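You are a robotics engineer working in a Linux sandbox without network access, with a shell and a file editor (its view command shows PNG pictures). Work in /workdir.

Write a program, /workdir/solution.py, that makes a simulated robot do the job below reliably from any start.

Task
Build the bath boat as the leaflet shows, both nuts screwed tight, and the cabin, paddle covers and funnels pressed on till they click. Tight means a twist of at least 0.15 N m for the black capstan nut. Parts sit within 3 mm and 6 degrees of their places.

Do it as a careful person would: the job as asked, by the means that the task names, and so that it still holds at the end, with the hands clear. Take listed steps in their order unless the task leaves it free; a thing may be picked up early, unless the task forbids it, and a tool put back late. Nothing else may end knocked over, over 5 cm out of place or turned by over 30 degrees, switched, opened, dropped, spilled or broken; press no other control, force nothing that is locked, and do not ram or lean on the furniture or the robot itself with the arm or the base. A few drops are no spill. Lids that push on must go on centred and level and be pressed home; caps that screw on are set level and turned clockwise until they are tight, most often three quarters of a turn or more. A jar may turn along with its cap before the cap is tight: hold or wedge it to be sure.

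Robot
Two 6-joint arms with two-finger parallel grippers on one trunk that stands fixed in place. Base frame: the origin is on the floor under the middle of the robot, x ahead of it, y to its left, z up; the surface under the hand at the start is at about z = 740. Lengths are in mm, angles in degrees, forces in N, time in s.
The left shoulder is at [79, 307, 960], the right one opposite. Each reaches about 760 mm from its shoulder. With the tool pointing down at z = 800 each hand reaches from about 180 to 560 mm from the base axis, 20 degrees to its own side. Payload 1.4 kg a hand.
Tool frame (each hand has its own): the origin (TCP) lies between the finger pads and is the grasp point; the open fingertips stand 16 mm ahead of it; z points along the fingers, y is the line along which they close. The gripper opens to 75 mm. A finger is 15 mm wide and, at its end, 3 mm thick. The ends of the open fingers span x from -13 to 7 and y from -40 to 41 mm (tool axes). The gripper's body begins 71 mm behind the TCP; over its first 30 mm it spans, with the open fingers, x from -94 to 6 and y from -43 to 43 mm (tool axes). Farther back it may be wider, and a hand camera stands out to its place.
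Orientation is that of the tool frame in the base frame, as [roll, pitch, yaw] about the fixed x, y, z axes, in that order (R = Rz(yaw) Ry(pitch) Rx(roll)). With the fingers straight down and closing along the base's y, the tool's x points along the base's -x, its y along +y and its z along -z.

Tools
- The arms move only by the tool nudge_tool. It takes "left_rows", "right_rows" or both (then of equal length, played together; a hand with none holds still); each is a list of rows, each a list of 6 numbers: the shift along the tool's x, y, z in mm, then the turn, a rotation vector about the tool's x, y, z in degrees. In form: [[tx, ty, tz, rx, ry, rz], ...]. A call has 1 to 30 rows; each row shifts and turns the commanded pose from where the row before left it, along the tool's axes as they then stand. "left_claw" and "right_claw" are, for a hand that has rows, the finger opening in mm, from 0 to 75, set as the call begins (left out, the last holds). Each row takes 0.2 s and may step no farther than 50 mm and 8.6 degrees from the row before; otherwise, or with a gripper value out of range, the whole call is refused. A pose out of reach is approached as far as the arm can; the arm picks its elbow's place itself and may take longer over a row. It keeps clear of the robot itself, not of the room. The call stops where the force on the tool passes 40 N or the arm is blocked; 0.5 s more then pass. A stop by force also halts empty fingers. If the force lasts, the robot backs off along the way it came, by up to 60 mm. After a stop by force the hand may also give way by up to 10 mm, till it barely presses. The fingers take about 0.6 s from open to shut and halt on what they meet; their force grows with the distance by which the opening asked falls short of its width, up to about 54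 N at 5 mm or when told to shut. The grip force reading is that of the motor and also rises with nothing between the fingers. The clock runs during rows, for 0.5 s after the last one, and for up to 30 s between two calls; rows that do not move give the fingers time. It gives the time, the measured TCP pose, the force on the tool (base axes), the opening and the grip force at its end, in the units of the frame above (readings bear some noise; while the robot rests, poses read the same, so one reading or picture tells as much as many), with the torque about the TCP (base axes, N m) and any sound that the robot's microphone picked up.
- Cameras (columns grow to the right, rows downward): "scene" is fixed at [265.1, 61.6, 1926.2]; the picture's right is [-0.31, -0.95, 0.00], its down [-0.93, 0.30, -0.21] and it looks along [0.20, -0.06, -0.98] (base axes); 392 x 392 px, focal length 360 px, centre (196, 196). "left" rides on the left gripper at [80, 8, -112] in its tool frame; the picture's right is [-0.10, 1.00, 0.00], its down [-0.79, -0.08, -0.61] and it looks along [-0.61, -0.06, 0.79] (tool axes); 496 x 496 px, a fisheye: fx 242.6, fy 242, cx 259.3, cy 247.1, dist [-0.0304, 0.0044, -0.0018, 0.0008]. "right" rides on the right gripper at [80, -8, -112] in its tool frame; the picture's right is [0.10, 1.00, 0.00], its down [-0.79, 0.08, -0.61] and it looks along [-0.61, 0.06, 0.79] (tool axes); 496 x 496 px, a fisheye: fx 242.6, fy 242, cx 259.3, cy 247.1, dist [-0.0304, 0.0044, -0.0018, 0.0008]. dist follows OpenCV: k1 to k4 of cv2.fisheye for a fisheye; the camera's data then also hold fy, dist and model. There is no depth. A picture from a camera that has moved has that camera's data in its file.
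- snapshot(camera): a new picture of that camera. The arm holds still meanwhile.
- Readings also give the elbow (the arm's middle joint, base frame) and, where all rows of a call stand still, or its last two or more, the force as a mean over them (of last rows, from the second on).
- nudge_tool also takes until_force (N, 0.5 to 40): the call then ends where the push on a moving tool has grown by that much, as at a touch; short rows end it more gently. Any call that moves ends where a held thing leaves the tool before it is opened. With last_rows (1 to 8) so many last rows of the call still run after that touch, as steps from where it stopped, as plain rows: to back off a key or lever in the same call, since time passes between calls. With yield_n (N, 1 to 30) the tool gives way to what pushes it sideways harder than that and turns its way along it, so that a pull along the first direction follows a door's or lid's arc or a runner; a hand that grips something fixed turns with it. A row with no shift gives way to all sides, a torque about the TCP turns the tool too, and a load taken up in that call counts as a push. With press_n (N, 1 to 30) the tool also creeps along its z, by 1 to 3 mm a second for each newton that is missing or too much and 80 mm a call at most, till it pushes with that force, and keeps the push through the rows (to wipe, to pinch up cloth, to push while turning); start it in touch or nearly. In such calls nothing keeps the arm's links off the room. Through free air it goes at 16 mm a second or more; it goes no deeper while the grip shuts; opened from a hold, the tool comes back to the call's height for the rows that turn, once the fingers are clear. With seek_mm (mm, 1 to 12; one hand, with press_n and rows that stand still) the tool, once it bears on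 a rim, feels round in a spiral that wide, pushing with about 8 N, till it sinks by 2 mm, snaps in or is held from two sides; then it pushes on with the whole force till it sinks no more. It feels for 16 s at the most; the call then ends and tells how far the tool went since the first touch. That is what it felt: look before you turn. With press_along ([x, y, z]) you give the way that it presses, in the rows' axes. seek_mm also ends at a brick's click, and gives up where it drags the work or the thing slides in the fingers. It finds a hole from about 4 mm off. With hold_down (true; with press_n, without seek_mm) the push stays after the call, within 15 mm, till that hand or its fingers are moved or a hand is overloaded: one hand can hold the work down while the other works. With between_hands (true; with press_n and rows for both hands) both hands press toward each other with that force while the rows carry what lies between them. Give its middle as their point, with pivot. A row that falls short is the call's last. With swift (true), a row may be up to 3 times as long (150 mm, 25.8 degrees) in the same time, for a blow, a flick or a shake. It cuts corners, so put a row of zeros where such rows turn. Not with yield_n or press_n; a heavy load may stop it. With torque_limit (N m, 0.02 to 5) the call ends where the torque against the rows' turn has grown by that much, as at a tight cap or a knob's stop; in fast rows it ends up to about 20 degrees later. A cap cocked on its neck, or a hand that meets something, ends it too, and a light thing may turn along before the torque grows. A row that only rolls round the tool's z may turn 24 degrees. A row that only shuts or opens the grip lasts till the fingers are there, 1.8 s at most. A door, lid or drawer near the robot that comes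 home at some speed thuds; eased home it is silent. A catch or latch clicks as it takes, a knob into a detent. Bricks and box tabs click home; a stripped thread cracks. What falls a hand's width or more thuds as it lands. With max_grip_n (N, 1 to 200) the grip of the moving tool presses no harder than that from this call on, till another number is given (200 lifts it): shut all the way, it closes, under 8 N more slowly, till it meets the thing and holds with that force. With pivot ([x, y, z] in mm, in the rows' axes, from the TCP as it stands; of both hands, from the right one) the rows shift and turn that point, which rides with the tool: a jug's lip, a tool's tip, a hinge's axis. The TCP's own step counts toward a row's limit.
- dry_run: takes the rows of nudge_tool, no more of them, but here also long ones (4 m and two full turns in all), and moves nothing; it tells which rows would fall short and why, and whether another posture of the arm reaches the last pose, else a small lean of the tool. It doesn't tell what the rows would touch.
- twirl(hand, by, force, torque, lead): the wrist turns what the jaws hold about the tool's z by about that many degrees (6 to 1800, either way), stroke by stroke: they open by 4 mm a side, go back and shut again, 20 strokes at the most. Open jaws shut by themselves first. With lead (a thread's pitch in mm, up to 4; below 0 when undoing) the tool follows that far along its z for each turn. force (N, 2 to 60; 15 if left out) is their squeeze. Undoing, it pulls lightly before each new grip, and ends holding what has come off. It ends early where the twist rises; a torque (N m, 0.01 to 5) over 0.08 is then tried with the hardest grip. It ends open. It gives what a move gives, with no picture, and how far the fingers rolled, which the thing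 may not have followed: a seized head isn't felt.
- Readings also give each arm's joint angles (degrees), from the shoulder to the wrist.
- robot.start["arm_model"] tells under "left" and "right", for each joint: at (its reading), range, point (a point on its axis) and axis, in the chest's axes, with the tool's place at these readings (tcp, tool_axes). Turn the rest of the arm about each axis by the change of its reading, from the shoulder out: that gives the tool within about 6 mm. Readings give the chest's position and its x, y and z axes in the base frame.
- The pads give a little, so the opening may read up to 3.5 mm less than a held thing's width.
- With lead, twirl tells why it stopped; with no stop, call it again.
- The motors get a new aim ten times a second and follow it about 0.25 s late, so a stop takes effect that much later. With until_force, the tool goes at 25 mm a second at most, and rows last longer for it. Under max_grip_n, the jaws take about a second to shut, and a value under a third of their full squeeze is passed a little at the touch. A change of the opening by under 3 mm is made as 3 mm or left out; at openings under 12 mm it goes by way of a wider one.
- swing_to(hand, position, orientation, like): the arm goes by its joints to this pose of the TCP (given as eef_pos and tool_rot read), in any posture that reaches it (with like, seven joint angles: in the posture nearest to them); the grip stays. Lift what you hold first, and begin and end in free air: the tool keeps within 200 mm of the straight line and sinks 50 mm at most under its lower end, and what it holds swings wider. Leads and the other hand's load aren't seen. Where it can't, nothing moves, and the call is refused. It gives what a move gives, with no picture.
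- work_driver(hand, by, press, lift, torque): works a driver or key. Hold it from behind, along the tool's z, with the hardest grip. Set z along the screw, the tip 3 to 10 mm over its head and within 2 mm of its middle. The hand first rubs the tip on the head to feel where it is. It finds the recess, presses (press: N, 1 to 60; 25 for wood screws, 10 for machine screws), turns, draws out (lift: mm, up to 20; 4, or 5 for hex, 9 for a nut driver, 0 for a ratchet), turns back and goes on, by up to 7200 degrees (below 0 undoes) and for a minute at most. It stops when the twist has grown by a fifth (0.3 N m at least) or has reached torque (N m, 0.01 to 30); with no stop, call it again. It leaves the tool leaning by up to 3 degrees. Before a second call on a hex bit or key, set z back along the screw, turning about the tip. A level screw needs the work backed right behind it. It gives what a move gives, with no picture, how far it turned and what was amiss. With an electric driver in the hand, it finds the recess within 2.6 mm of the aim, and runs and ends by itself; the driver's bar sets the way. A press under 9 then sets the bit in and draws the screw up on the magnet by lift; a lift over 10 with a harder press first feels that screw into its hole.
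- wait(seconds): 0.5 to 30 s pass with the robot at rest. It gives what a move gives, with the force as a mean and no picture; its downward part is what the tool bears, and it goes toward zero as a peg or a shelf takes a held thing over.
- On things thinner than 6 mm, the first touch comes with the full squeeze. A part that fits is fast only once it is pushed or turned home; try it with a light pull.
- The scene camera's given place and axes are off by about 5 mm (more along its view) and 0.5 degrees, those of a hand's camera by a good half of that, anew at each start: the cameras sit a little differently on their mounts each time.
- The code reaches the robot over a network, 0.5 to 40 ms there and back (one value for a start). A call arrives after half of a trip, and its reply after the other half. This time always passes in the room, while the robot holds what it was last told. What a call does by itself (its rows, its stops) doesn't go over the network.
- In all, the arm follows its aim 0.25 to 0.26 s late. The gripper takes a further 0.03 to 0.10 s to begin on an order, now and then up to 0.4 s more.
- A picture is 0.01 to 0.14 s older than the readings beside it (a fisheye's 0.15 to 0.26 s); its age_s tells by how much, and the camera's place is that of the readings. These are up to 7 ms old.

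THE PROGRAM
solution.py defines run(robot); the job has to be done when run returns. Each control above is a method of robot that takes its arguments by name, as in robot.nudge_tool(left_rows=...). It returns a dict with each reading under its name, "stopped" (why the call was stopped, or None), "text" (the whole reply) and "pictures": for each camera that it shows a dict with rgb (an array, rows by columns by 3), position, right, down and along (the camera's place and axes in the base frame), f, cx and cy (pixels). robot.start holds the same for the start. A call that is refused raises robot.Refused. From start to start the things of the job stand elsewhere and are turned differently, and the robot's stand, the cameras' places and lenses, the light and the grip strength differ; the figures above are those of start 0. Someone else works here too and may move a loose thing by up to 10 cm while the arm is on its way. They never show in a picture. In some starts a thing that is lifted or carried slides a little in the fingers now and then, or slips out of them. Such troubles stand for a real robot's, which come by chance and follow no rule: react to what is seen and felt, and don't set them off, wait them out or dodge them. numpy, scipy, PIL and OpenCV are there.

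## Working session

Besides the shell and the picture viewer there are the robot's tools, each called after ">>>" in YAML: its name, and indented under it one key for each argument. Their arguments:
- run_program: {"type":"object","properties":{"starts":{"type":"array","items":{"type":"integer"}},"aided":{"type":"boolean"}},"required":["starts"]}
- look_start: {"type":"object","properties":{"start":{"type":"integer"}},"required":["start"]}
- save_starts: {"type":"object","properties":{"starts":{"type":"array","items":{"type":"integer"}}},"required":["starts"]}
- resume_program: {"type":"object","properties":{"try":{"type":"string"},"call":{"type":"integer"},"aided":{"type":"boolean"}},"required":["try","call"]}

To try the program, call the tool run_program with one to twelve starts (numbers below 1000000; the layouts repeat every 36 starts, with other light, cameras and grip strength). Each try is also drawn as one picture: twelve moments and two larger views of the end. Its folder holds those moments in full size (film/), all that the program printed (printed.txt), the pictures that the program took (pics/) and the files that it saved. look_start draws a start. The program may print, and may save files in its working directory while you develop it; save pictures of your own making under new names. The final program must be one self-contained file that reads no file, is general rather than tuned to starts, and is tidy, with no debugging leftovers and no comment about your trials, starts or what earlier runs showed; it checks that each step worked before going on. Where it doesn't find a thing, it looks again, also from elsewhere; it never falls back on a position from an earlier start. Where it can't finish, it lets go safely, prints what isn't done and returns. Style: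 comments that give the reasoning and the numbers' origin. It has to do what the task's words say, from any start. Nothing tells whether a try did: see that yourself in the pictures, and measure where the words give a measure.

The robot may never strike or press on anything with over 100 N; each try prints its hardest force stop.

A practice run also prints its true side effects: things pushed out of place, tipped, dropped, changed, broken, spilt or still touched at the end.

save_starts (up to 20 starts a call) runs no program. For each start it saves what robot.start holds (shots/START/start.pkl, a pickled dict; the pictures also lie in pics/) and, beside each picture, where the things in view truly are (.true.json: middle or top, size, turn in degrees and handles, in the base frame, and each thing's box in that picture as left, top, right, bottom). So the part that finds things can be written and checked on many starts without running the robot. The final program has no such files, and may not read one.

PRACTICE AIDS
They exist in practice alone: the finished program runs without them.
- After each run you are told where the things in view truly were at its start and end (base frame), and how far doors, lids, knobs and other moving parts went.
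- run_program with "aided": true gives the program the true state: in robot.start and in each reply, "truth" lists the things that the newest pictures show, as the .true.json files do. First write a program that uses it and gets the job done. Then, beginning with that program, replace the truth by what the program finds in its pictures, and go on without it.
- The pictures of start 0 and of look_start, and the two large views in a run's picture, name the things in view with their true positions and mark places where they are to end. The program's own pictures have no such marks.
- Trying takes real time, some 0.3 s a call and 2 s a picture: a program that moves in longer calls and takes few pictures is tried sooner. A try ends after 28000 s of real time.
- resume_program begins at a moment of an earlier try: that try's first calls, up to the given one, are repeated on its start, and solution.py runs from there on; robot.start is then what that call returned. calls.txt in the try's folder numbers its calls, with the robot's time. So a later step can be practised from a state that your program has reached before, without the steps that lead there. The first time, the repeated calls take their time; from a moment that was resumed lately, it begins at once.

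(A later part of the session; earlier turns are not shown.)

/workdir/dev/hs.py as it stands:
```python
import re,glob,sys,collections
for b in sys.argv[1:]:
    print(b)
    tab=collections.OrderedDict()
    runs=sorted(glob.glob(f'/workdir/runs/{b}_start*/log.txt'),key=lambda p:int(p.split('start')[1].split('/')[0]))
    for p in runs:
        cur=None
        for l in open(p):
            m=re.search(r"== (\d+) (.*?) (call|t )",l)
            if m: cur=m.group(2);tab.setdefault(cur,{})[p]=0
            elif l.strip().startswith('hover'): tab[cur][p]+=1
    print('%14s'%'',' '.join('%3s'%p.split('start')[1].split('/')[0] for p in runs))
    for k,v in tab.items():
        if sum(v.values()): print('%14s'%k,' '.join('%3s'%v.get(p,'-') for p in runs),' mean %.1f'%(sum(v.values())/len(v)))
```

>>> run_program:
  starts: [72,73,74,75,76,77,78,79,80,81,82,83]
  aided: true

```text
start 72: the program ran to its end; ended at 1985 s after 1004 calls; force stops 0; side effects: none; picture: runs/033_start72/film.png
truly, at the start (base frame, mm): blue boat hull middle [467.0, -81.0, 770.0], turned 124.0 degrees; steel ballast bar middle [298.0, -369.0, 750.0], turned 36.0 degrees; orange paddle wheels middle [536.0, -469.0, 774.0], turned -103.0 degrees; yellow rudder middle [629.0, -420.0, 745.0], turned -129.0 degrees; brown boat deck middle [650.0, -187.0, 751.0], turned -103.0 degrees; teal cabin roof middle [660.0, 94.0, 748.0], turned 66.0 degrees; cream wheelhouse middle [353.0, -483.0, 754.0], turned -149.0 degrees; white mast middle [541.0, -557.0, 787.0], turned -103.0 degrees; life ring middle [434.0, 200.0, 745.0], turned -47.0 degrees; black capstan nut middle [403.0, 111.0, 749.0], turned 9.0 degrees; black capstan nut middle [570.0, 130.0, 749.0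], turned 51.0 degrees; red paddle cover middle [512.0, 219.0, 749.0], turned -133.0 degrees; green paddle cover middle [637.0, 266.0, 749.0], turned -160.0 degrees; white boat cabin middle [397.0, -383.0, 760.0], turned -51.0 degrees; yellow boat funnel middle [654.0, -578.0, 751.0], turned -171.0 degrees; yellow boat funnel middle [504.0, -308.0, 751.0], turned 155.0 degrees
truly, at the end (base frame, mm): blue boat hull middle [418.0, 2.0, 770.0], turned 81.0 degrees; orange paddle wheels middle [418.0, 9.0, 771.0], turned -99.0 degrees; yellow rudder middle [393.0, -145.0, 769.0], turned 80.0 degrees; brown boat deck middle [421.0, 18.0, 791.0], turned 80.0 degrees; teal cabin roof middle [420.0, 13.0, 828.0], turned 80.0 degrees; cream wheelhouse middle [425.0, 44.0, 839.0], turned -10.0 degrees; white mast middle [439.0, 125.0, 825.0], turned -56.0 degrees; life ring middle [398.0, -105.0, 791.0], turned -9.0 degrees; black capstan nut middle [433.0, 92.0, 795.0], turned 113.0 degrees; black capstan nut middle [406.0, -66.0, 795.0], turned 25.0 degrees; red paddle cover middle [379.0, 15.0, 795.0], turned 80.0 degrees; green paddle cover middle [459.0, 2.0, 795.0], turned 81.0 degrees; white boat cabin middle [420.0, 12.0, 812.0], turned 80.0 degrees; yellow boat funnel middle [419.0, 10.0, 846.0], turned 86.0 degrees; yellow boat funnel middle [415.0, -17.0, 846.0], turned -70.0 degrees; wooden parts holder middle [526.0, -508.0, 758.0], turned -104.0 degrees
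0:62 1:102 2:161 3:192 4:252 5:304 6:434 7:555 8:623 9:693 10:752 11:780 12:842 13:911 14:940 15:968 16:1002 17:1004
failed []

start 73: the program ran to its end; ended at 1876 s after 921 calls; force stops 0; side effects: none; picture: runs/033_start73/film.png
truly, at the start (base frame, mm): blue boat hull middle [385.0, 164.0, 770.0], turned -86.0 degrees; steel ballast bar middle [221.0, 7.0, 750.0], turned -146.0 degrees; orange paddle wheels middle [476.0, -129.0, 774.0], turned -81.0 degrees; yellow rudder middle [221.0, -74.0, 745.0], turned -158.0 degrees; brown boat deck middle [530.0, 158.0, 751.0], turned -86.0 degrees; teal cabin roof middle [467.0, 406.0, 748.0], turned 114.0 degrees; cream wheelhouse middle [687.0, -92.0, 754.0], turned 116.0 degrees; white mast middle [514.0, -208.0, 787.0], turned -81.0 degrees; life ring middle [251.0, 345.0, 745.0], turned -79.0 degrees; black capstan nut middle [554.0, 525.0, 749.0], turned -124.0 degrees; black capstan nut middle [188.0, 395.0, 749.0], turned 22.0 degrees; red paddle cover middle [361.0, 496.0, 749.0], turned 116.0 degrees; green paddle cover middle [216.0, 157.0, 749.0], turned 54.0 degrees; white boat cabin middle [357.0, -137.0, 766.0], turned -115.0 degrees; yellow boat funnel middle [518.0, -326.0, 751.0], turned 51.0 degrees; yellow boat funnel middle [353.0, -259.0, 751.0], turned 41.0 degrees
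truly, at the end (base frame, mm): blue boat hull middle [402.0, 12.0, 770.0], turned -99.0 degrees; orange paddle wheels middle [401.0, 5.0, 771.0], turned -98.0 degrees; yellow rudder middle [426.0, 158.0, 769.0], turned 81.0 degrees; brown boat deck middle [400.0, -5.0, 791.0], turned -99.0 degrees; teal cabin roof middle [401.0, 0.0, 828.0], turned -99.0 degrees; cream wheelhouse middle [397.0, -32.0, 839.0], turned 171.0 degrees; white mast middle [383.0, -115.0, 825.0], turned 130.0 degrees; life ring middle [422.0, 120.0, 791.0], turned -97.0 degrees; black capstan nut middle [414.0, 80.0, 795.0], turned -178.0 degrees; black capstan nut middle [388.0, -78.0, 795.0], turned 76.0 degrees; red paddle cover middle [442.0, -2.0, 795.0], turned -99.0 degrees; green paddle cover middle [362.0, 12.0, 795.0], turned -101.0 degrees; white boat cabin middle [401.0, 1.0, 812.0], turned -99.0 degrees; yellow boat funnel middle [406.0, 31.0, 846.0], turned -72.0 degrees; yellow boat funnel middle [402.0, 3.0, 846.0], turned -79.0 degrees; wooden parts holder middle [482.0, -169.0, 758.0], turned -81.0 degrees
0:62 1:98 2:148 3:177 4:221 5:247 6:364 7:479 8:518 9:597 10:677 11:706 12:771 13:833 14:860 15:889 16:918 17:921
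failed []

start 74: the program ran to its end; ended at 1941 s after 956 calls; force stops 0; side effects: none; picture: runs/033_start74/film.png
truly, at the start (base frame, mm): blue boat hull middle [298.0, 32.0, 770.0], turned 83.0 degrees; steel ballast bar middle [295.0, -239.0, 750.0], turned 156.0 degrees; orange paddle wheels middle [403.0, -301.0, 774.0], turned -93.0 degrees; yellow rudder middle [465.0, -172.0, 745.0], turned -102.0 degrees; brown boat deck middle [502.0, 30.0, 751.0], turned 85.0 degrees; teal cabin roof middle [226.0, 281.0, 748.0], turned -69.0 degrees; cream wheelhouse middle [646.0, -349.0, 754.0], turned -90.0 degrees; white mast middle [424.0, -386.0, 787.0], turned -93.0 degrees; life ring middle [233.0, 451.0, 745.0], turned 153.0 degrees; black capstan nut middle [410.0, 78.0, 749.0], turned -145.0 degrees; black capstan nut middle [207.0, 375.0, 749.0], turned 167.0 degrees; red paddle cover middle [509.0, 277.0, 749.0], turned 116.0 degrees; green paddle cover middle [400.0, 362.0, 749.0], turned 101.0 degrees; white boat cabin middle [262.0, -391.0, 760.0], turned 108.0 degrees; yellow boat funnel middle [335.0, -496.0, 751.0], turned 49.0 degrees; yellow boat funnel middle [399.0, -131.0, 751.0], turned -143.0 degrees
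truly, at the end (base frame, mm): blue boat hull middle [377.0, -5.0, 770.0], turned 92.0 degrees; orange paddle wheels middle [378.0, 2.0, 771.0], turned -88.0 degrees; yellow rudder middle [383.0, -154.0, 769.0], turned 92.0 degrees; brown boat deck middle [377.0, 12.0, 791.0], turned 92.0 degrees; teal cabin roof middle [377.0, 7.0, 828.0], turned 91.0 degrees; cream wheelhouse middle [377.0, 39.0, 839.0], turned 2.0 degrees; white mast middle [373.0, 122.0, 825.0], turned -60.0 degrees; life ring middle [382.0, -117.0, 791.0], turned -45.0 degrees; black capstan nut middle [379.0, -74.0, 795.0], turned -175.0 degrees; black capstan nut middle [373.0, 86.0, 795.0], turned -113.0 degrees; red paddle cover middle [337.0, 0.0, 795.0], turned 92.0 degrees; green paddle cover middle [418.0, 3.0, 795.0], turned 94.0 degrees; white boat cabin middle [377.0, 6.0, 812.0], turned 92.0 degrees; yellow boat funnel middle [377.0, 4.0, 846.0], turned 96.0 degrees; yellow boat funnel middle [378.0, -24.0, 846.0], turned -68.0 degrees; wooden parts holder middle [401.0, -340.0, 758.0], turned -93.0 degrees
0:62 1:120 2:173 3:202 4:235 5:266 6:367 7:479 8:578 9:630 10:671 11:722 12:794 13:853 14:896 15:924 16:954 17:956
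failed []

start 75: the program ran to its end; ended at 1984 s after 1006 calls; force stops 0; side effects: none; picture: runs/033_start75/film.png
truly, at the start (base frame, mm): blue boat hull middle [354.0, 108.0, 770.0], turned 70.0 degrees; steel ballast bar middle [230.0, 187.0, 750.0], turned 8.0 degrees; orange paddle wheels middle [465.0, -198.0, 774.0], turned -93.0 degrees; yellow rudder middle [427.0, -119.0, 745.0], turned 162.0 degrees; brown boat deck middle [537.0, 83.0, 751.0], turned 97.0 degrees; teal cabin roof middle [433.0, 497.0, 748.0], turned 68.0 degrees; cream wheelhouse middle [625.0, -173.0, 754.0], turned 136.0 degrees; white mast middle [486.0, -283.0, 787.0], turned -93.0 degrees; life ring middle [404.0, 390.0, 745.0], turned -100.0 degrees; black capstan nut middle [339.0, 363.0, 749.0], turned 19.0 degrees; black capstan nut middle [261.0, 359.0, 749.0], turned -20.0 degrees; red paddle cover middle [273.0, 559.0, 749.0], turned -87.0 degrees; green paddle cover middle [511.0, 311.0, 749.0], turned 161.0 degrees; white boat cabin middle [308.0, -134.0, 760.0], turned 158.0 degrees; yellow boat funnel middle [539.0, -368.0, 751.0], turned -164.0 degrees; yellow boat funnel middle [573.0, -276.0, 751.0], turned 64.0 degrees
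truly, at the end (base frame, mm): blue boat hull middle [417.0, 11.0, 770.0], turned 92.0 degrees; orange paddle wheels middle [416.0, 19.0, 771.0], turned -89.0 degrees; yellow rudder middle [422.0, -137.0, 769.0], turned 92.0 degrees; brown boat deck middle [417.0, 28.0, 791.0], turned 91.0 degrees; teal cabin roof middle [418.0, 23.0, 828.0], turned 91.0 degrees; cream wheelhouse middle [417.0, 56.0, 839.0], turned -179.0 degrees; white mast middle [415.0, 140.0, 825.0], turned -12.0 degrees; life ring middle [421.0, -100.0, 791.0], turned -78.0 degrees; black capstan nut middle [415.0, 102.0, 795.0], turned -168.0 degrees; black capstan nut middle [419.0, -58.0, 795.0], turned 38.0 degrees; red paddle cover middle [376.0, 17.0, 795.0], turned 91.0 degrees; green paddle cover middle [458.0, 18.0, 795.0], turned 91.0 degrees; white boat cabin middle [417.0, 22.0, 812.0], turned 91.0 degrees; yellow boat funnel middle [417.0, 20.0, 846.0], turned -64.0 degrees; yellow boat funnel middle [418.0, -8.0, 846.0], turned 102.0 degrees; wooden parts holder middle [463.0, -240.0, 758.0], turned -93.0 degrees
0:62 1:100 2:146 3:175 4:234 5:261 6:388 7:504 8:579 9:670 10:725 11:755 12:842 13:906 14:940 15:970 16:1004 17:1006
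failed []

start 76: the program ran to its end; ended at 1964 s after 989 calls; force stops 0; side effects: none; picture: runs/033_start76/film.png
truly, at the start (base frame, mm): blue boat hull middle [471.0, 118.0, 770.0], turned 97.0 degrees; steel ballast bar middle [284.0, -331.0, 750.0], turned -108.0 degrees; orange paddle wheels middle [536.0, -211.0, 774.0], turned -103.0 degrees; yellow rudder middle [303.0, -51.0, 745.0], turned -109.0 degrees; brown boat deck middle [629.0, 153.0, 751.0], turned -94.0 degrees; teal cabin roof middle [606.0, 397.0, 748.0], turned -175.0 degrees; cream wheelhouse middle [367.0, -22.0, 754.0], turned 105.0 degrees; white mast middle [541.0, -299.0, 787.0], turned -103.0 degrees; life ring middle [374.0, 243.0, 745.0], turned 80.0 degrees; black capstan nut middle [303.0, 127.0, 749.0], turned 58.0 degrees; black capstan nut middle [431.0, 463.0, 749.0], turned -170.0 degrees; red paddle cover middle [544.0, 466.0, 749.0], turned 6.0 degrees; green paddle cover middle [352.0, 320.0, 749.0], turned -173.0 degrees; white boat cabin middle [406.0, -303.0, 760.0], turned 98.0 degrees; yellow boat funnel middle [280.0, -136.0, 751.0], turned 10.0 degrees; yellow boat funnel middle [641.0, -185.0, 751.0], turned 84.0 degrees
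truly, at the end (base frame, mm): blue boat hull middle [392.0, -5.0, 770.0], turned 86.0 degrees; orange paddle wheels middle [393.0, 2.0, 771.0], turned -94.0 degrees; yellow rudder middle [382.0, -153.0, 769.0], turned 86.0 degrees; brown boat deck middle [393.0, 11.0, 791.0], turned 86.0 degrees; teal cabin roof middle [393.0, 7.0, 828.0], turned 86.0 degrees; cream wheelhouse middle [396.0, 39.0, 839.0], turned -3.0 degrees; white mast middle [401.0, 123.0, 825.0], turned -34.0 degrees; life ring middle [386.0, -115.0, 791.0], turned 106.0 degrees; black capstan nut middle [399.0, 86.0, 795.0], turned -130.0 degrees; black capstan nut middle [387.0, -74.0, 795.0], turned -39.0 degrees; red paddle cover middle [352.0, 4.0, 795.0], turned 86.0 degrees; green paddle cover middle [433.0, -1.0, 795.0], turned 86.0 degrees; white boat cabin middle [393.0, 5.0, 812.0], turned 86.0 degrees; yellow boat funnel middle [393.0, 3.0, 846.0], turned 35.0 degrees; yellow boat funnel middle [391.0, -24.0, 846.0], turned -15.0 degrees; wooden parts holder middle [526.0, -251.0, 758.0], turned -103.0 degrees
0:63 1:97 2:139 3:168 4:239 5:298 6:410 7:535 8:631 9:677 10:737 11:764 12:828 13:899 14:930 15:956 16:987 17:989
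failed []

start 77: the program ran to its end; ended at 2045 s after 980 calls; force stops 0; side effects: none; picture: runs/033_start77/film.png
truly, at the start (base frame, mm): blue boat hull middle [437.0, 81.0, 770.0], turned -100.0 degrees; steel ballast bar middle [260.0, -332.0, 750.0], turned 66.0 degrees; orange paddle wheels middle [436.0, -252.0, 774.0], turned -107.0 degrees; yellow rudder middle [302.0, -10.0, 745.0], turned 86.0 degrees; brown boat deck middle [538.0, 36.0, 751.0], turned -95.0 degrees; teal cabin roof middle [563.0, 473.0, 748.0], turned 124.0 degrees; cream wheelhouse middle [320.0, 84.0, 754.0], turned 76.0 degrees; white mast middle [436.0, -340.0, 787.0], turned -107.0 degrees; life ring middle [327.0, 290.0, 745.0], turned 42.0 degrees; black capstan nut middle [280.0, 154.0, 749.0], turned -19.0 degrees; black capstan nut middle [335.0, 151.0, 749.0], turned 56.0 degrees; red paddle cover middle [528.0, 288.0, 749.0], turned 87.0 degrees; green paddle cover middle [356.0, 452.0, 749.0], turned 144.0 degrees; white boat cabin middle [408.0, -153.0, 760.0], turned 157.0 degrees; yellow boat funnel middle [564.0, -199.0, 751.0], turned 105.0 degrees; yellow boat funnel middle [327.0, -297.0, 751.0], turned 85.0 degrees
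truly, at the end (base frame, mm): blue boat hull middle [403.0, 12.0, 770.0], turned -91.0 degrees; orange paddle wheels middle [401.0, 5.0, 771.0], turned -91.0 degrees; yellow rudder middle [406.0, 161.0, 769.0], turned 88.0 degrees; brown boat deck middle [402.0, -5.0, 791.0], turned -91.0 degrees; teal cabin roof middle [403.0, 0.0, 828.0], turned -91.0 degrees; cream wheelhouse middle [403.0, -32.0, 839.0], turned 89.0 degrees; white mast middle [400.0, -117.0, 825.0], turned -98.0 degrees; life ring middle [405.0, 123.0, 791.0], turned 131.0 degrees; black capstan nut middle [401.0, -79.0, 795.0], turned 103.0 degrees; black capstan nut middle [404.0, 81.0, 795.0], turned 63.0 degrees; red paddle cover middle [443.0, 4.0, 795.0], turned -92.0 degrees; green paddle cover middle [361.0, 6.0, 795.0], turned -91.0 degrees; white boat cabin middle [402.0, 1.0, 812.0], turned -91.0 degrees; yellow boat funnel middle [402.0, 3.0, 846.0], turned -69.0 degrees; yellow boat funnel middle [403.0, 31.0, 846.0], turned 68.0 degrees; wooden parts holder middle [425.0, -290.0, 758.0], turned -107.0 degrees
0:62 1:101 2:152 3:179 4:212 5:247 6:353 7:477 8:574 9:634 10:707 11:755 12:839 13:885 14:917 15:948 16:977 17:980
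failed []

start 78: the program ran to its end; ended at 1972 s after 962 calls; force stops 0; side effects: none; picture: runs/033_start78/film.png
truly, at the start (base frame, mm): blue boat hull middle [487.0, 48.0, 770.0], turned -93.0 degrees; steel ballast bar middle [674.0, -222.0, 750.0], turned -15.0 degrees; orange paddle wheels middle [523.0, -250.0, 774.0], turned -93.0 degrees; yellow rudder middle [658.0, -90.0, 745.0], turned 107.0 degrees; brown boat deck middle [582.0, 38.0, 751.0], turned -92.0 degrees; teal cabin roof middle [469.0, 496.0, 748.0], turned 76.0 degrees; cream wheelhouse middle [442.0, -151.0, 754.0], turned -95.0 degrees; white mast middle [545.0, -336.0, 787.0], turned -93.0 degrees; life ring middle [344.0, 515.0, 745.0], turned -20.0 degrees; black capstan nut middle [386.0, 350.0, 749.0], turned 173.0 degrees; black capstan nut middle [546.0, 286.0, 749.0], turned -14.0 degrees; red paddle cover middle [314.0, 439.0, 749.0], turned 64.0 degrees; green paddle cover middle [361.0, 156.0, 749.0], turned -50.0 degrees; white boat cabin middle [409.0, -333.0, 760.0], turned 94.0 degrees; yellow boat funnel middle [362.0, -243.0, 751.0], turned 158.0 degrees; yellow boat funnel middle [368.0, -165.0, 751.0], turned -91.0 degrees
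truly, at the end (base frame, mm): blue boat hull middle [389.0, 16.0, 770.0], turned -83.0 degrees; orange paddle wheels middle [390.0, 9.0, 771.0], turned -83.0 degrees; yellow rudder middle [372.0, 163.0, 769.0], turned 97.0 degrees; brown boat deck middle [391.0, -1.0, 791.0], turned -83.0 degrees; teal cabin roof middle [391.0, 4.0, 828.0], turned -82.0 degrees; cream wheelhouse middle [396.0, -28.0, 839.0], turned 8.0 degrees; white mast middle [405.0, -112.0, 825.0], turned 92.0 degrees; life ring middle [376.0, 126.0, 791.0], turned 47.0 degrees; black capstan nut middle [400.0, -74.0, 795.0], turned 112.0 degrees; black capstan nut middle [381.0, 85.0, 795.0], turned -46.0 degrees; red paddle cover middle [430.0, 14.0, 795.0], turned -83.0 degrees; green paddle cover middle [350.0, 4.0, 795.0], turned -83.0 degrees; white boat cabin middle [391.0, 5.0, 812.0], turned -83.0 degrees; yellow boat funnel middle [387.0, 34.0, 846.0], turned -74.0 degrees; yellow boat funnel middle [390.0, 7.0, 846.0], turned -109.0 degrees; wooden parts holder middle [520.0, -290.0, 758.0], turned -93.0 degrees
0:63 1:100 2:174 3:201 4:234 5:265 6:378 7:509 8:602 9:657 10:718 11:753 12:819 13:866 14:900 15:930 16:960 17:962
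failed []

start 79: the program ran to its end; ended at 3300 s after 1693 calls; force stops 0; side effects: none; picture: runs/033_start79/film.png
truly, at the start (base frame, mm): blue boat hull middle [478.0, 74.0, 770.0], turned -94.0 degrees; steel ballast bar middle [371.0, 19.0, 750.0], turned -149.0 degrees; orange paddle wheels middle [531.0, -217.0, 774.0], turned -89.0 degrees; yellow rudder middle [308.0, 51.0, 745.0], turned -160.0 degrees; brown boat deck middle [599.0, 1.0, 751.0], turned 101.0 degrees; teal cabin roof middle [611.0, 332.0, 748.0], turned -176.0 degrees; cream wheelhouse middle [719.0, -247.0, 754.0], turned -95.0 degrees; white mast middle [558.0, -300.0, 787.0], turned -89.0 degrees; life ring middle [418.0, 585.0, 745.0], turned 66.0 degrees; black capstan nut middle [397.0, 193.0, 749.0], turned 40.0 degrees; black capstan nut middle [330.0, 167.0, 749.0], turned 136.0 degrees; red paddle cover middle [399.0, 468.0, 749.0], turned 136.0 degrees; green paddle cover middle [314.0, 246.0, 749.0], turned 78.0 degrees; white boat cabin middle [349.0, -190.0, 760.0], turned 154.0 degrees; yellow boat funnel middle [394.0, -336.0, 751.0], turned -146.0 degrees; yellow boat funnel middle [401.0, -46.0, 751.0], turned -100.0 degrees
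truly, at the end (base frame, mm): blue boat hull middle [386.0, -4.0, 770.0], turned -75.0 degrees; orange paddle wheels middle [387.0, -11.0, 771.0], turned -75.0 degrees; yellow rudder middle [349.0, 139.0, 769.0], turned 105.0 degrees; brown boat deck middle [390.0, -21.0, 791.0], turned -75.0 degrees; teal cabin roof middle [390.0, -16.0, 828.0], turned -74.0 degrees; cream wheelhouse middle [399.0, -47.0, 839.0], turned 15.0 degrees; white mast middle [419.0, -129.0, 825.0], turned -66.0 degrees; life ring middle [358.0, 101.0, 791.0], turned -172.0 degrees; black capstan nut middle [410.0, -92.0, 795.0], turned 14.0 degrees; black capstan nut middle [369.0, 63.0, 795.0], turned 65.0 degrees; red paddle cover middle [427.0, -1.0, 795.0], turned -75.0 degrees; green paddle cover middle [348.0, -22.0, 795.0], turned -75.0 degrees; white boat cabin middle [389.0, -15.0, 812.0], turned -75.0 degrees; yellow boat funnel middle [388.0, -13.0, 846.0], turned -44.0 degrees; yellow boat funnel middle [381.0, 14.0, 846.0], turned 75.0 degrees; wooden parts holder middle [533.0, -256.0, 758.0], turned -88.0 degrees
0:63 1:118 2:178 3:206 4:442 5:491 6:606 7:726 8:813 9:878 10:1239 11:1286 12:1355 13:1455 14:1624 15:1658 16:1690 17:1693
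failed []

start 80: the program ran to its end; ended at 2480 s after 1253 calls; force stops 0; side effects: none; picture: runs/033_start80/film.png
truly, at the start (base frame, mm): blue boat hull middle [575.0, 30.0, 770.0], turned -78.0 degrees; steel ballast bar middle [479.0, -117.0, 750.0], turned 101.0 degrees; orange paddle wheels middle [717.0, -230.0, 774.0], turned -96.0 degrees; yellow rudder middle [578.0, -354.0, 745.0], turned -133.0 degrees; brown boat deck middle [695.0, 87.0, 751.0], turned 98.0 degrees; teal cabin roof middle [574.0, 320.0, 748.0], turned 101.0 degrees; cream wheelhouse middle [435.0, -377.0, 754.0], turned 15.0 degrees; white mast middle [733.0, -316.0, 787.0], turned -96.0 degrees; life ring middle [379.0, 276.0, 745.0], turned 69.0 degrees; black capstan nut middle [469.0, 78.0, 749.0], turned 47.0 degrees; black capstan nut middle [436.0, 273.0, 749.0], turned -37.0 degrees; red paddle cover middle [369.0, 399.0, 749.0], turned 67.0 degrees; green paddle cover middle [450.0, 172.0, 749.0], turned 135.0 degrees; white boat cabin middle [411.0, -41.0, 760.0], turned -95.0 degrees; yellow boat funnel middle [616.0, -413.0, 751.0], turned -125.0 degrees; yellow boat funnel middle [385.0, -186.0, 751.0], turned 82.0 degrees
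truly, at the end (base frame, mm): blue boat hull middle [409.0, 9.0, 770.0], turned -76.0 degrees; orange paddle wheels middle [410.0, 2.0, 771.0], turned 104.0 degrees; yellow rudder middle [373.0, 153.0, 769.0], turned 104.0 degrees; brown boat deck middle [413.0, -8.0, 791.0], turned -76.0 degrees; teal cabin roof middle [411.0, -3.0, 828.0], turned -76.0 degrees; cream wheelhouse middle [420.0, -34.0, 839.0], turned -166.0 degrees; white mast middle [440.0, -117.0, 825.0], turned -123.0 degrees; life ring middle [382.0, 114.0, 791.0], turned 89.0 degrees; black capstan nut middle [392.0, 76.0, 795.0], turned -154.0 degrees; black capstan nut middle [431.0, -79.0, 795.0], turned -117.0 degrees; red paddle cover middle [450.0, 11.0, 795.0], turned -76.0 degrees; green paddle cover middle [371.0, -8.0, 795.0], turned -76.0 degrees; white boat cabin middle [411.0, -2.0, 812.0], turned -76.0 degrees; yellow boat funnel middle [411.0, 0.0, 846.0], turned -64.0 degrees; yellow boat funnel middle [404.0, 27.0, 846.0], turned -104.0 degrees
0:62 1:104 2:194 3:226 4:278 5:472 6:581 7:709 8:787 9:866 10:934 11:978 12:1046 13:1131 14:1181 15:1215 16:1251 17:1253
failed []

start 81: the program ran to its end; ended at 2113 s after 1055 calls; force stops 0; side effects: none; picture: runs/033_start81/film.png
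truly, at the start (base frame, mm): blue boat hull middle [424.0, -6.0, 770.0], turned -95.0 degrees; steel ballast bar middle [331.0, -336.0, 750.0], turned -90.0 degrees; orange paddle wheels middle [487.0, -306.0, 774.0], turned -93.0 degrees; yellow rudder middle [414.0, -216.0, 745.0], turned 83.0 degrees; brown boat deck middle [540.0, 34.0, 751.0], turned -92.0 degrees; teal cabin roof middle [598.0, 373.0, 748.0], turned 95.0 degrees; cream wheelhouse middle [401.0, -283.0, 754.0], turned -102.0 degrees; white mast middle [508.0, -391.0, 787.0], turned -93.0 degrees; life ring middle [292.0, -42.0, 745.0], turned 168.0 degrees; black capstan nut middle [351.0, 125.0, 749.0], turned -66.0 degrees; black capstan nut middle [316.0, 332.0, 749.0], turned 11.0 degrees; red paddle cover middle [376.0, 458.0, 749.0], turned 145.0 degrees; green paddle cover middle [296.0, 187.0, 749.0], turned -87.0 degrees; white boat cabin middle [236.0, -236.0, 760.0], turned -71.0 degrees; yellow boat funnel middle [296.0, -148.0, 751.0], turned -62.0 degrees; yellow boat funnel middle [393.0, -432.0, 751.0], turned 2.0 degrees
truly, at the end (base frame, mm): blue boat hull middle [426.0, 0.0, 770.0], turned -88.0 degrees; orange paddle wheels middle [428.0, -7.0, 771.0], turned -88.0 degrees; yellow rudder middle [422.0, 149.0, 769.0], turned 92.0 degrees; brown boat deck middle [427.0, -18.0, 791.0], turned -88.0 degrees; teal cabin roof middle [427.0, -13.0, 828.0], turned -88.0 degrees; cream wheelhouse middle [429.0, -45.0, 839.0], turned 2.0 degrees; white mast middle [432.0, -129.0, 825.0], turned 112.0 degrees; life ring middle [421.0, 109.0, 791.0], turned 140.0 degrees; black capstan nut middle [429.0, -91.0, 795.0], turned 81.0 degrees; black capstan nut middle [424.0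, 69.0, 795.0], turned -161.0 degrees; red paddle cover middle [467.0, -6.0, 795.0], turned -88.0 degrees; green paddle cover middle [386.0, -9.0, 795.0], turned -87.0 degrees; white boat cabin middle [427.0, -12.0, 812.0], turned -88.0 degrees; yellow boat funnel middle [427.0, -10.0, 846.0], turned -68.0 degrees; yellow boat funnel middle [426.0, 18.0, 846.0], turned 72.0 degrees; wooden parts holder middle [485.0, -344.0, 758.0], turned -93.0 degrees
0:63 1:63 2:112 3:140 4:180 5:213 6:330 7:457 8:579 9:635 10:721 11:772 12:842 13:954 14:987 15:1018 16:1053 17:1055
failed []

start 82: the program ran to its end; ended at 2056 s after 1059 calls; force stops 0; side effects: none; picture: runs/033_start82/film.png
truly, at the start (base frame, mm): blue boat hull middle [358.0, -65.0, 770.0], turned -88.0 degrees; steel ballast bar middle [237.0, -60.0, 750.0], turned -67.0 degrees; orange paddle wheels middle [427.0, -385.0, 774.0], turned -81.0 degrees; yellow rudder middle [185.0, -308.0, 745.0], turned 85.0 degrees; brown boat deck middle [493.0, -23.0, 751.0], turned -96.0 degrees; teal cabin roof middle [298.0, 278.0, 748.0], turned -129.0 degrees; cream wheelhouse middle [249.0, -343.0, 754.0], turned 75.0 degrees; white mast middle [465.0, -464.0, 787.0], turned -81.0 degrees; life ring middle [383.0, 381.0, 745.0], turned 144.0 degrees; black capstan nut middle [348.0, 179.0, 749.0], turned -90.0 degrees; black capstan nut middle [291.0, 376.0, 749.0], turned 117.0 degrees; red paddle cover middle [245.0, 46.0, 749.0], turned -26.0 degrees; green paddle cover middle [417.0, 295.0, 749.0], turned -101.0 degrees; white boat cabin middle [270.0, -461.0, 760.0], turned -81.0 degrees; yellow boat funnel middle [327.0, -286.0, 751.0], turned 123.0 degrees; yellow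 boat funnel middle [458.0, -303.0, 751.0], turned -105.0 degrees
truly, at the end (base frame, mm): blue boat hull middle [386.0, -9.0, 770.0], turned -88.0 degrees; orange paddle wheels middle [385.0, -17.0, 771.0], turned -88.0 degrees; yellow rudder middle [381.0, 140.0, 769.0], turned 91.0 degrees; brown boat deck middle [386.0, -26.0, 791.0], turned -88.0 degrees; teal cabin roof middle [386.0, -22.0, 828.0], turned -91.0 degrees; cream wheelhouse middle [386.0, -54.0, 839.0], turned -1.0 degrees; white mast middle [390.0, -138.0, 825.0], turned -28.0 degrees; life ring middle [383.0, 101.0, 791.0], turned -132.0 degrees; black capstan nut middle [384.0, 60.0, 795.0], turned 81.0 degrees; black capstan nut middle [389.0, -100.0, 795.0], turned 174.0 degrees; red paddle cover middle [427.0, -15.0, 795.0], turned -89.0 degrees; green paddle cover middle [345.0, -17.0, 795.0], turned -88.0 degrees; white boat cabin middle [386.0, -20.0, 812.0], turned -89.0 degrees; yellow boat funnel middle [386.0, -18.0, 846.0], turned 112.0 degrees; yellow boat funnel middle [385.0, 10.0, 846.0], turned -70.0 degrees; wooden parts holder middle [431.0, -422.0, 758.0], turned -81.0 degrees
0:63 1:79 2:130 3:158 4:207 5:259 6:371 7:539 8:608 9:682 10:725 11:774 12:838 13:916 14:994 15:1029 16:1057 17:1059
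failed []

start 83: the program ran to its end; ended at 2088 s after 1025 calls; force stops 0; side effects: none; picture: runs/033_start83/film.png
truly, at the start (base frame, mm): blue boat hull middle [452.0, -116.0, 770.0], turned 45.0 degrees; steel ballast bar middle [247.0, -315.0, 750.0], turned 82.0 degrees; orange paddle wheels middle [481.0, -364.0, 774.0], turned -133.0 degrees; yellow rudder middle [364.0, -579.0, 745.0], turned -165.0 degrees; brown boat deck middle [642.0, -119.0, 751.0], turned -98.0 degrees; teal cabin roof middle [610.0, 163.0, 748.0], turned 122.0 degrees; cream wheelhouse middle [634.0, -430.0, 754.0], turned 144.0 degrees; white mast middle [442.0, -442.0, 787.0], turned -133.0 degrees; life ring middle [446.0, 313.0, 745.0], turned -162.0 degrees; black capstan nut middle [493.0, 197.0, 749.0], turned 153.0 degrees; black capstan nut middle [526.0, 295.0, 749.0], turned 80.0 degrees; red paddle cover middle [751.0, 139.0, 749.0], turned 82.0 degrees; green paddle cover middle [567.0, 363.0, 749.0], turned 126.0 degrees; white boat cabin middle [323.0, -420.0, 760.0], turned -108.0 degrees; yellow boat funnel middle [475.0, -585.0, 751.0], turned 124.0 degrees; yellow boat funnel middle [322.0, -320.0, 751.0], turned -174.0 degrees
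truly, at the end (base frame, mm): blue boat hull middle [401.0, -9.0, 770.0], turned 86.0 degrees; orange paddle wheels middle [401.0, -1.0, 771.0], turned -94.0 degrees; yellow rudder middle [391.0, -157.0, 769.0], turned 86.0 degrees; brown boat deck middle [403.0, 8.0, 791.0], turned 86.0 degrees; teal cabin roof middle [403.0, 4.0, 828.0], turned 84.0 degrees; cream wheelhouse middle [407.0, 36.0, 839.0], turned -94.0 degrees; white mast middle [411.0, 120.0, 825.0], turned 161.0 degrees; life ring middle [392.0, -119.0, 791.0], turned 52.0 degrees; black capstan nut middle [396.0, -77.0, 795.0], turned 113.0 degrees; black capstan nut middle [408.0, 82.0, 795.0], turned -132.0 degrees; red paddle cover middle [361.0, 2.0, 795.0], turned 85.0 degrees; green paddle cover middle [443.0, -5.0, 795.0], turned 86.0 degrees; white boat cabin middle [402.0, 2.0, 812.0], turned 86.0 degrees; yellow boat funnel middle [402.0, 0.0, 846.0], turned 67.0 degrees; yellow boat funnel middle [400.0, -28.0, 846.0], turned -75.0 degrees; wooden parts holder middle [458.0, -394.0, 758.0], turned -131.0 degrees
0:62 1:82 2:149 3:181 4:230 5:277 6:388 7:519 8:592 9:655 10:718 11:746 12:814 13:919 14:956 15:984 16:1023 17:1025
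failed []
```

```bash
cd /workdir; dev/sb 033; python3 dev/hs.py 033
```

```text
72:  6 first nut is not where it was;
73:  4 bar is not where it was; 9 arm fell short;
74: 
75: 
76: 
77:  7 a finger has come down on top of second nut; 8 fingers missed cabin; 8 cabin is not where it was; 12 first funnel not click;
78:  8 (right hand): held thing left tool; 9 something is in way of green cover;
79:  2x 4 bar not sit right; 4 fingers missed bar; 4 bar not go on; 7 a finger has come down on top of second nut; 10 (left hand): held thing left tool; 10 fingers missed red cover; 10 red cover is not where it was; 10 something is in way of red cover; 10 red cover not go on; 10 red cover has turned in fingers; 12 (right hand): held thing left tool; 12 first funnel is not where it was; 13 (right hand): held thing left tool; 13 fingers missed second funnel; 14 boat lies in way to wheelhouse;
80:  2 (right hand): held thing left tool; 5 fingers missed deck; 3x 5 (left hand): held thing left tool; 5 fingers missed deck; 7 a finger has come down on top of second nut; 13 second funnel not click;
81:  8 fingers missed cabin; 8 cabin is not where it was;
82:  5 (right hand): held thing left tool; 7 fingers missed second nut; 9 something is in way of green cover; 13 (right hand): held thing left tool; 14 a finger has come down on top of wheelhouse; 2x 14 wheelhouse is not where it was;
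83: 
033
                72  73  74  75  76  77  78  79  80  81  82  83
        rudder   3   2   1   1   1   3   2   5   7   2   2   1  mean 2.5
        wheels   2   1   1   1   1   1   1   1   2   1   1   2  mean 1.2
   ballast bar   6   4   3   4  14   2   3  30   7   5   7   2  mean 7.2
          deck   3   1   2   1   3   3   2   1   2   2   3   1  mean 2.0
     first nut   1   1   1   2   3   1   1   2   1   2   1   1  mean 1.4
    second nut   3   2   3   2   2   1   3   2   5   2   1   4  mean 2.5
         cabin   2   1   2   1   1   1   1   2   1   2   1   3  mean 1.5
   green cover   5   2   4  15   3   1   2   8   6   1   9   7  mean 5.2
     red cover   1   7   1   1   3   5   2  29   4   9   2   3  mean 5.6
          roof   1   1   3   3   1   1   3   1   1   2   2   2  mean 1.8
  first funnel   6   3   4   7   2   1   2   1   3   2   8   1  mean 3.3
 second funnel   3   2   1   1   4   2   2   3   2  14   2  12  mean 4.0
    wheelhouse   1   1   3   3   2   2   2   2   7   3   2   3  mean 2.6
     life ring   1   1   1   1   1   1   1   2   2   1   2   1  mean 1.2
          mast   2   1   1   2   1   1   1   1   2   2   1   2  mean 1.4
```

View /workdir/runs/033_start72/film.png

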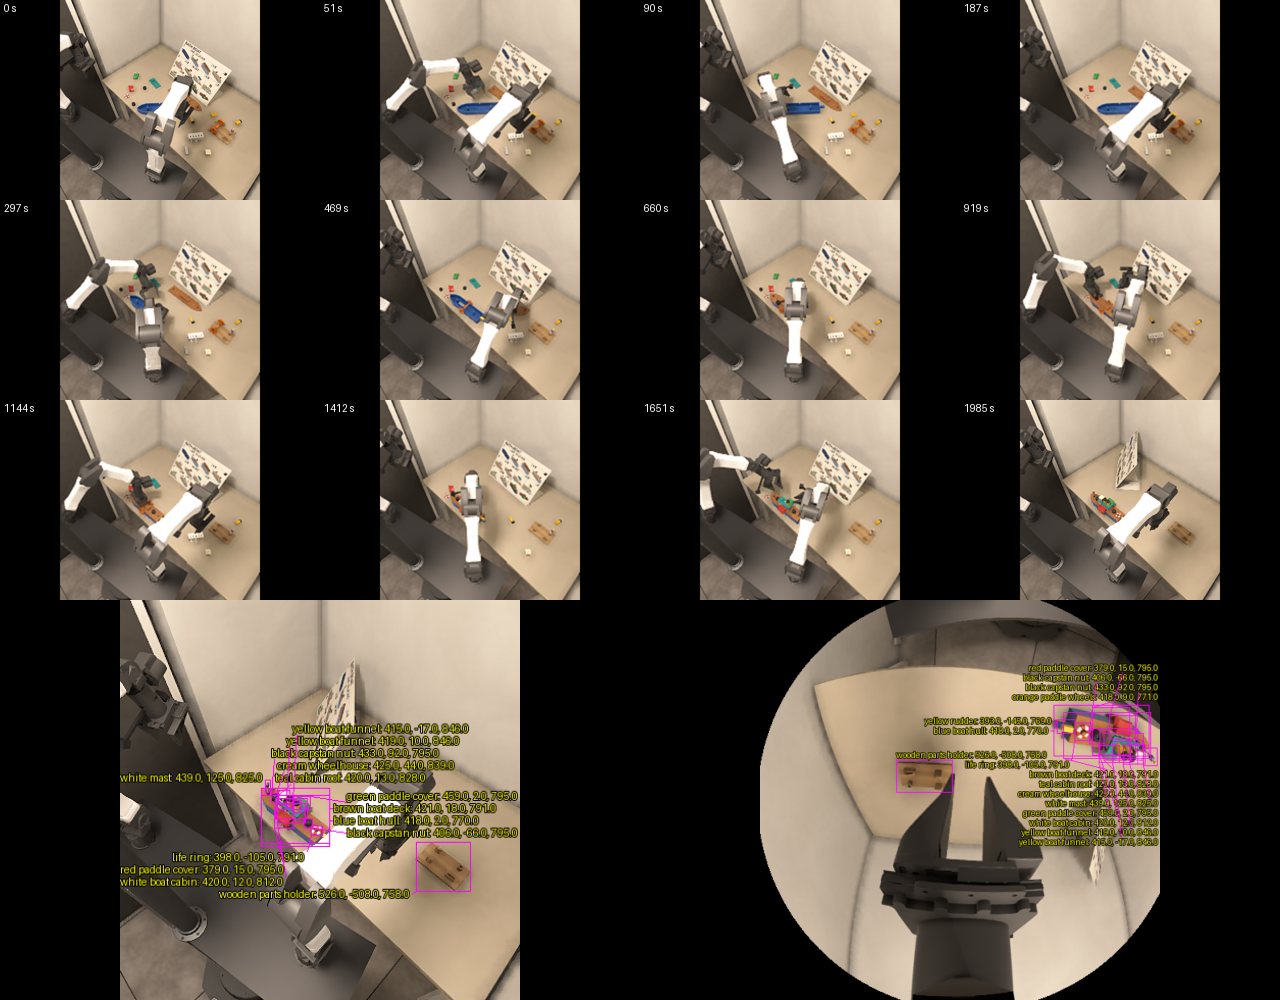

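```bash
cd /workdir; ls runs/033_start72/film; python3 - <<'EOF'
import cv2,numpy as np,glob
ims=[]
for s in range(72,84):
    f=sorted(glob.glob(f'runs/033_start{s}/film/*'))
    a=cv2.imread('runs/033_start%d/film.png'%s)
    ims.append(np.hstack([a[0:200,60:260],a[400:600,1020:1220]]))
cv2.imwrite('tmp/m.png',np.vstack([np.hstack(ims[i:i+3]) for i in range(0,12,3)]))
EOF
```

```text
00_0s.png
01_51s.png
02_90s.png
03_187s.png
04_297s.png
05_469s.png
06_660s.png
07_919s.png
08_1144s.png
09_1412s.png
10_1651s.png
11_1985s.png
```

View /workdir/tmp/m.png

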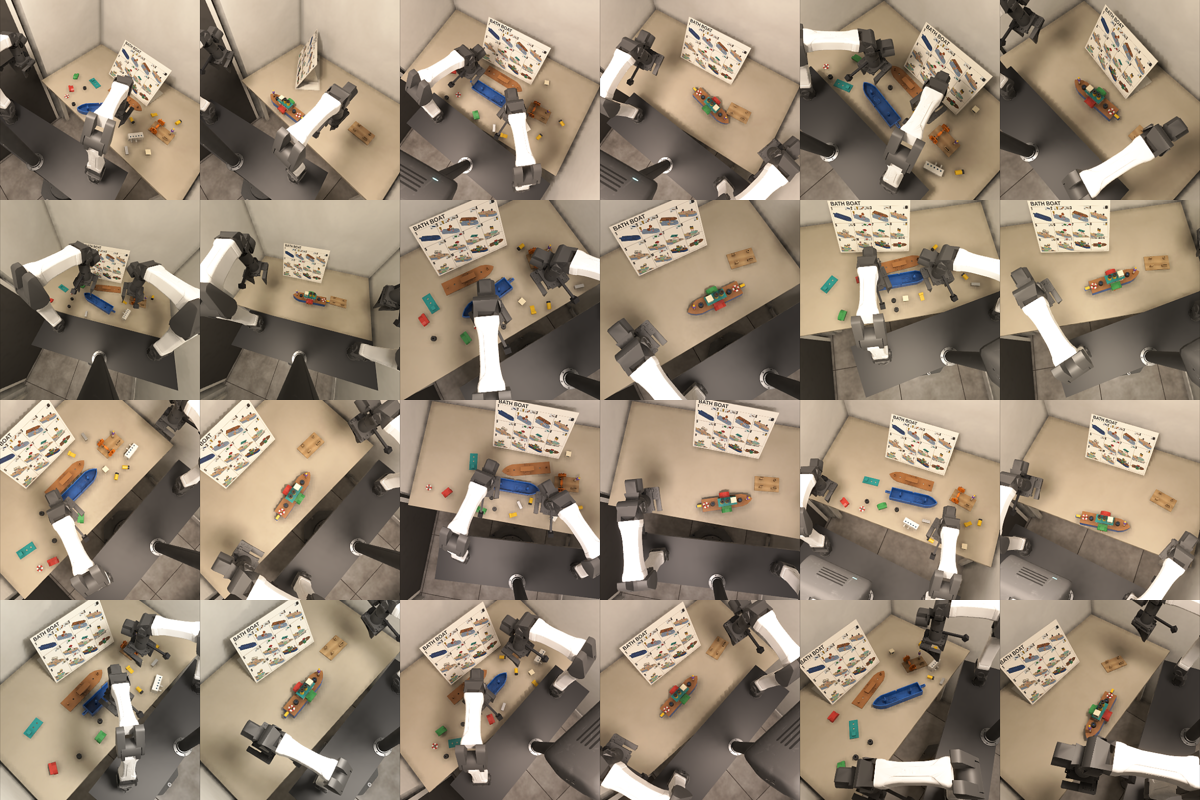

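```bash
cd /workdir; ls shots | tr '\n' ' '; python3 - <<'EOF'
import cv2,numpy as np,glob
ims=[cv2.imread(f'shots/{s}/pics/000_scene.png') for s in range(12)]
ims=[cv2.resize(i,(330,330)) for i in ims]
cv2.imwrite('tmp/m.png',np.vstack([np.hstack(ims[i:i+4]) for i in range(0,12,4)]))
EOF
```

```text
0 1 10 11 12 13 14 15 16 17 18 19 2 3 4 5 6 7 8 9 
```

View /workdir/tmp/m.png

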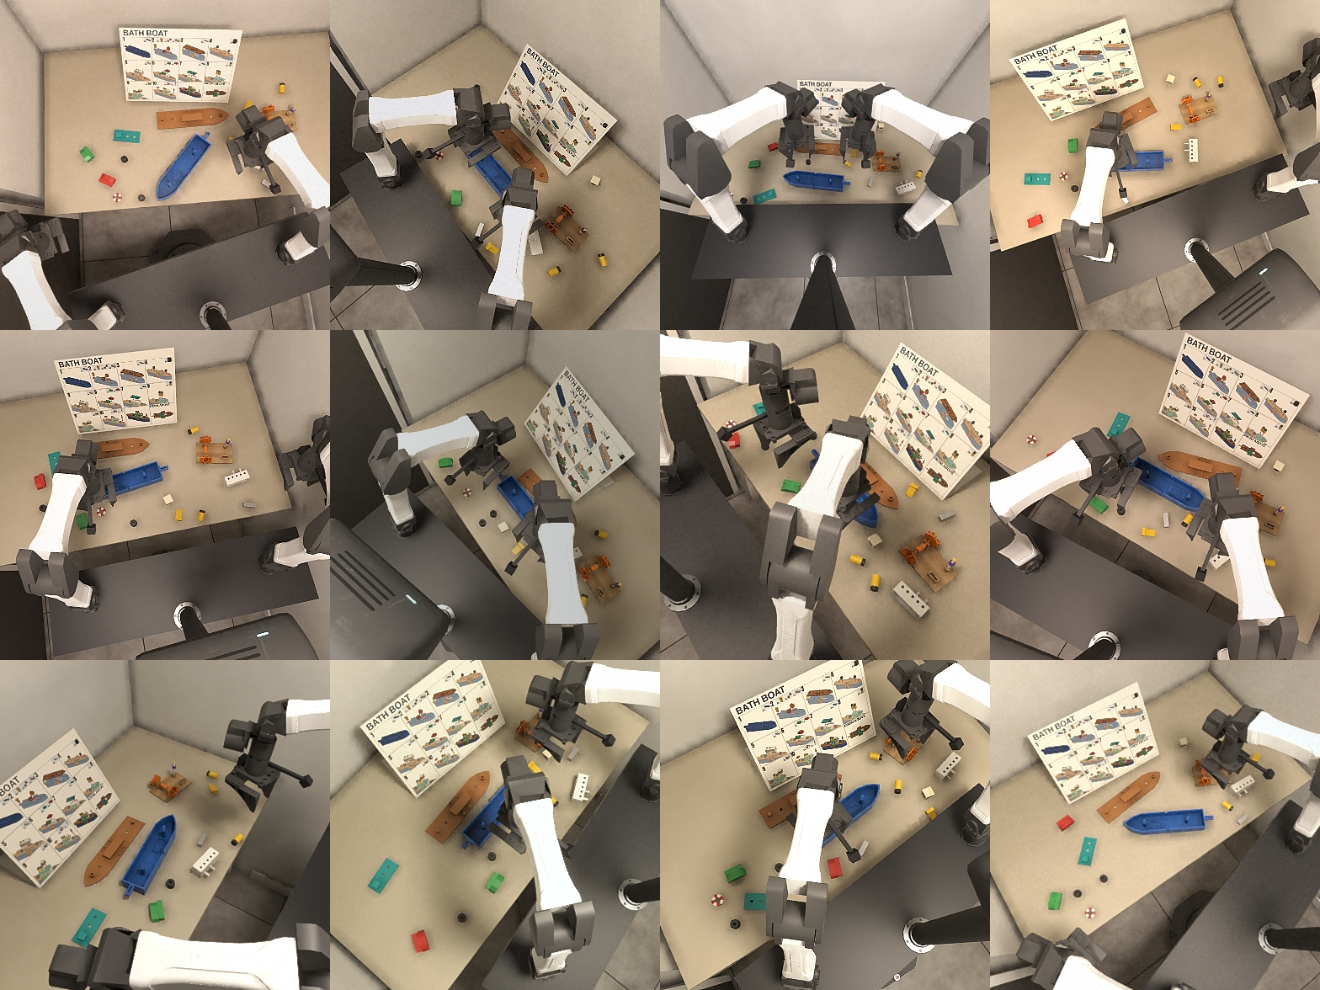

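```bash
cd /workdir; python3 - <<'EOF'
import cv2,numpy as np,glob
ims=[]
for p in sorted(glob.glob('runs/03[12]_start*')):
    f=sorted(glob.glob(p+'/film/*'))
    a,b=[cv2.cvtColor(cv2.imread(x),cv2.COLOR_BGR2GRAY) for x in (f[0],f[-1])]
    im=cv2.resize(np.dstack([b,b,a]),(250,250),interpolation=cv2.INTER_AREA)
    cv2.putText(im,p[5:],(3,240),0,0.45,(0,255,255),1);ims.append(im)
cv2.imwrite('tmp/m.png',np.vstack([np.hstack(ims[i:i+5]) for i in range(0,20,5)]))
EOF
```

```text
(no output)
```

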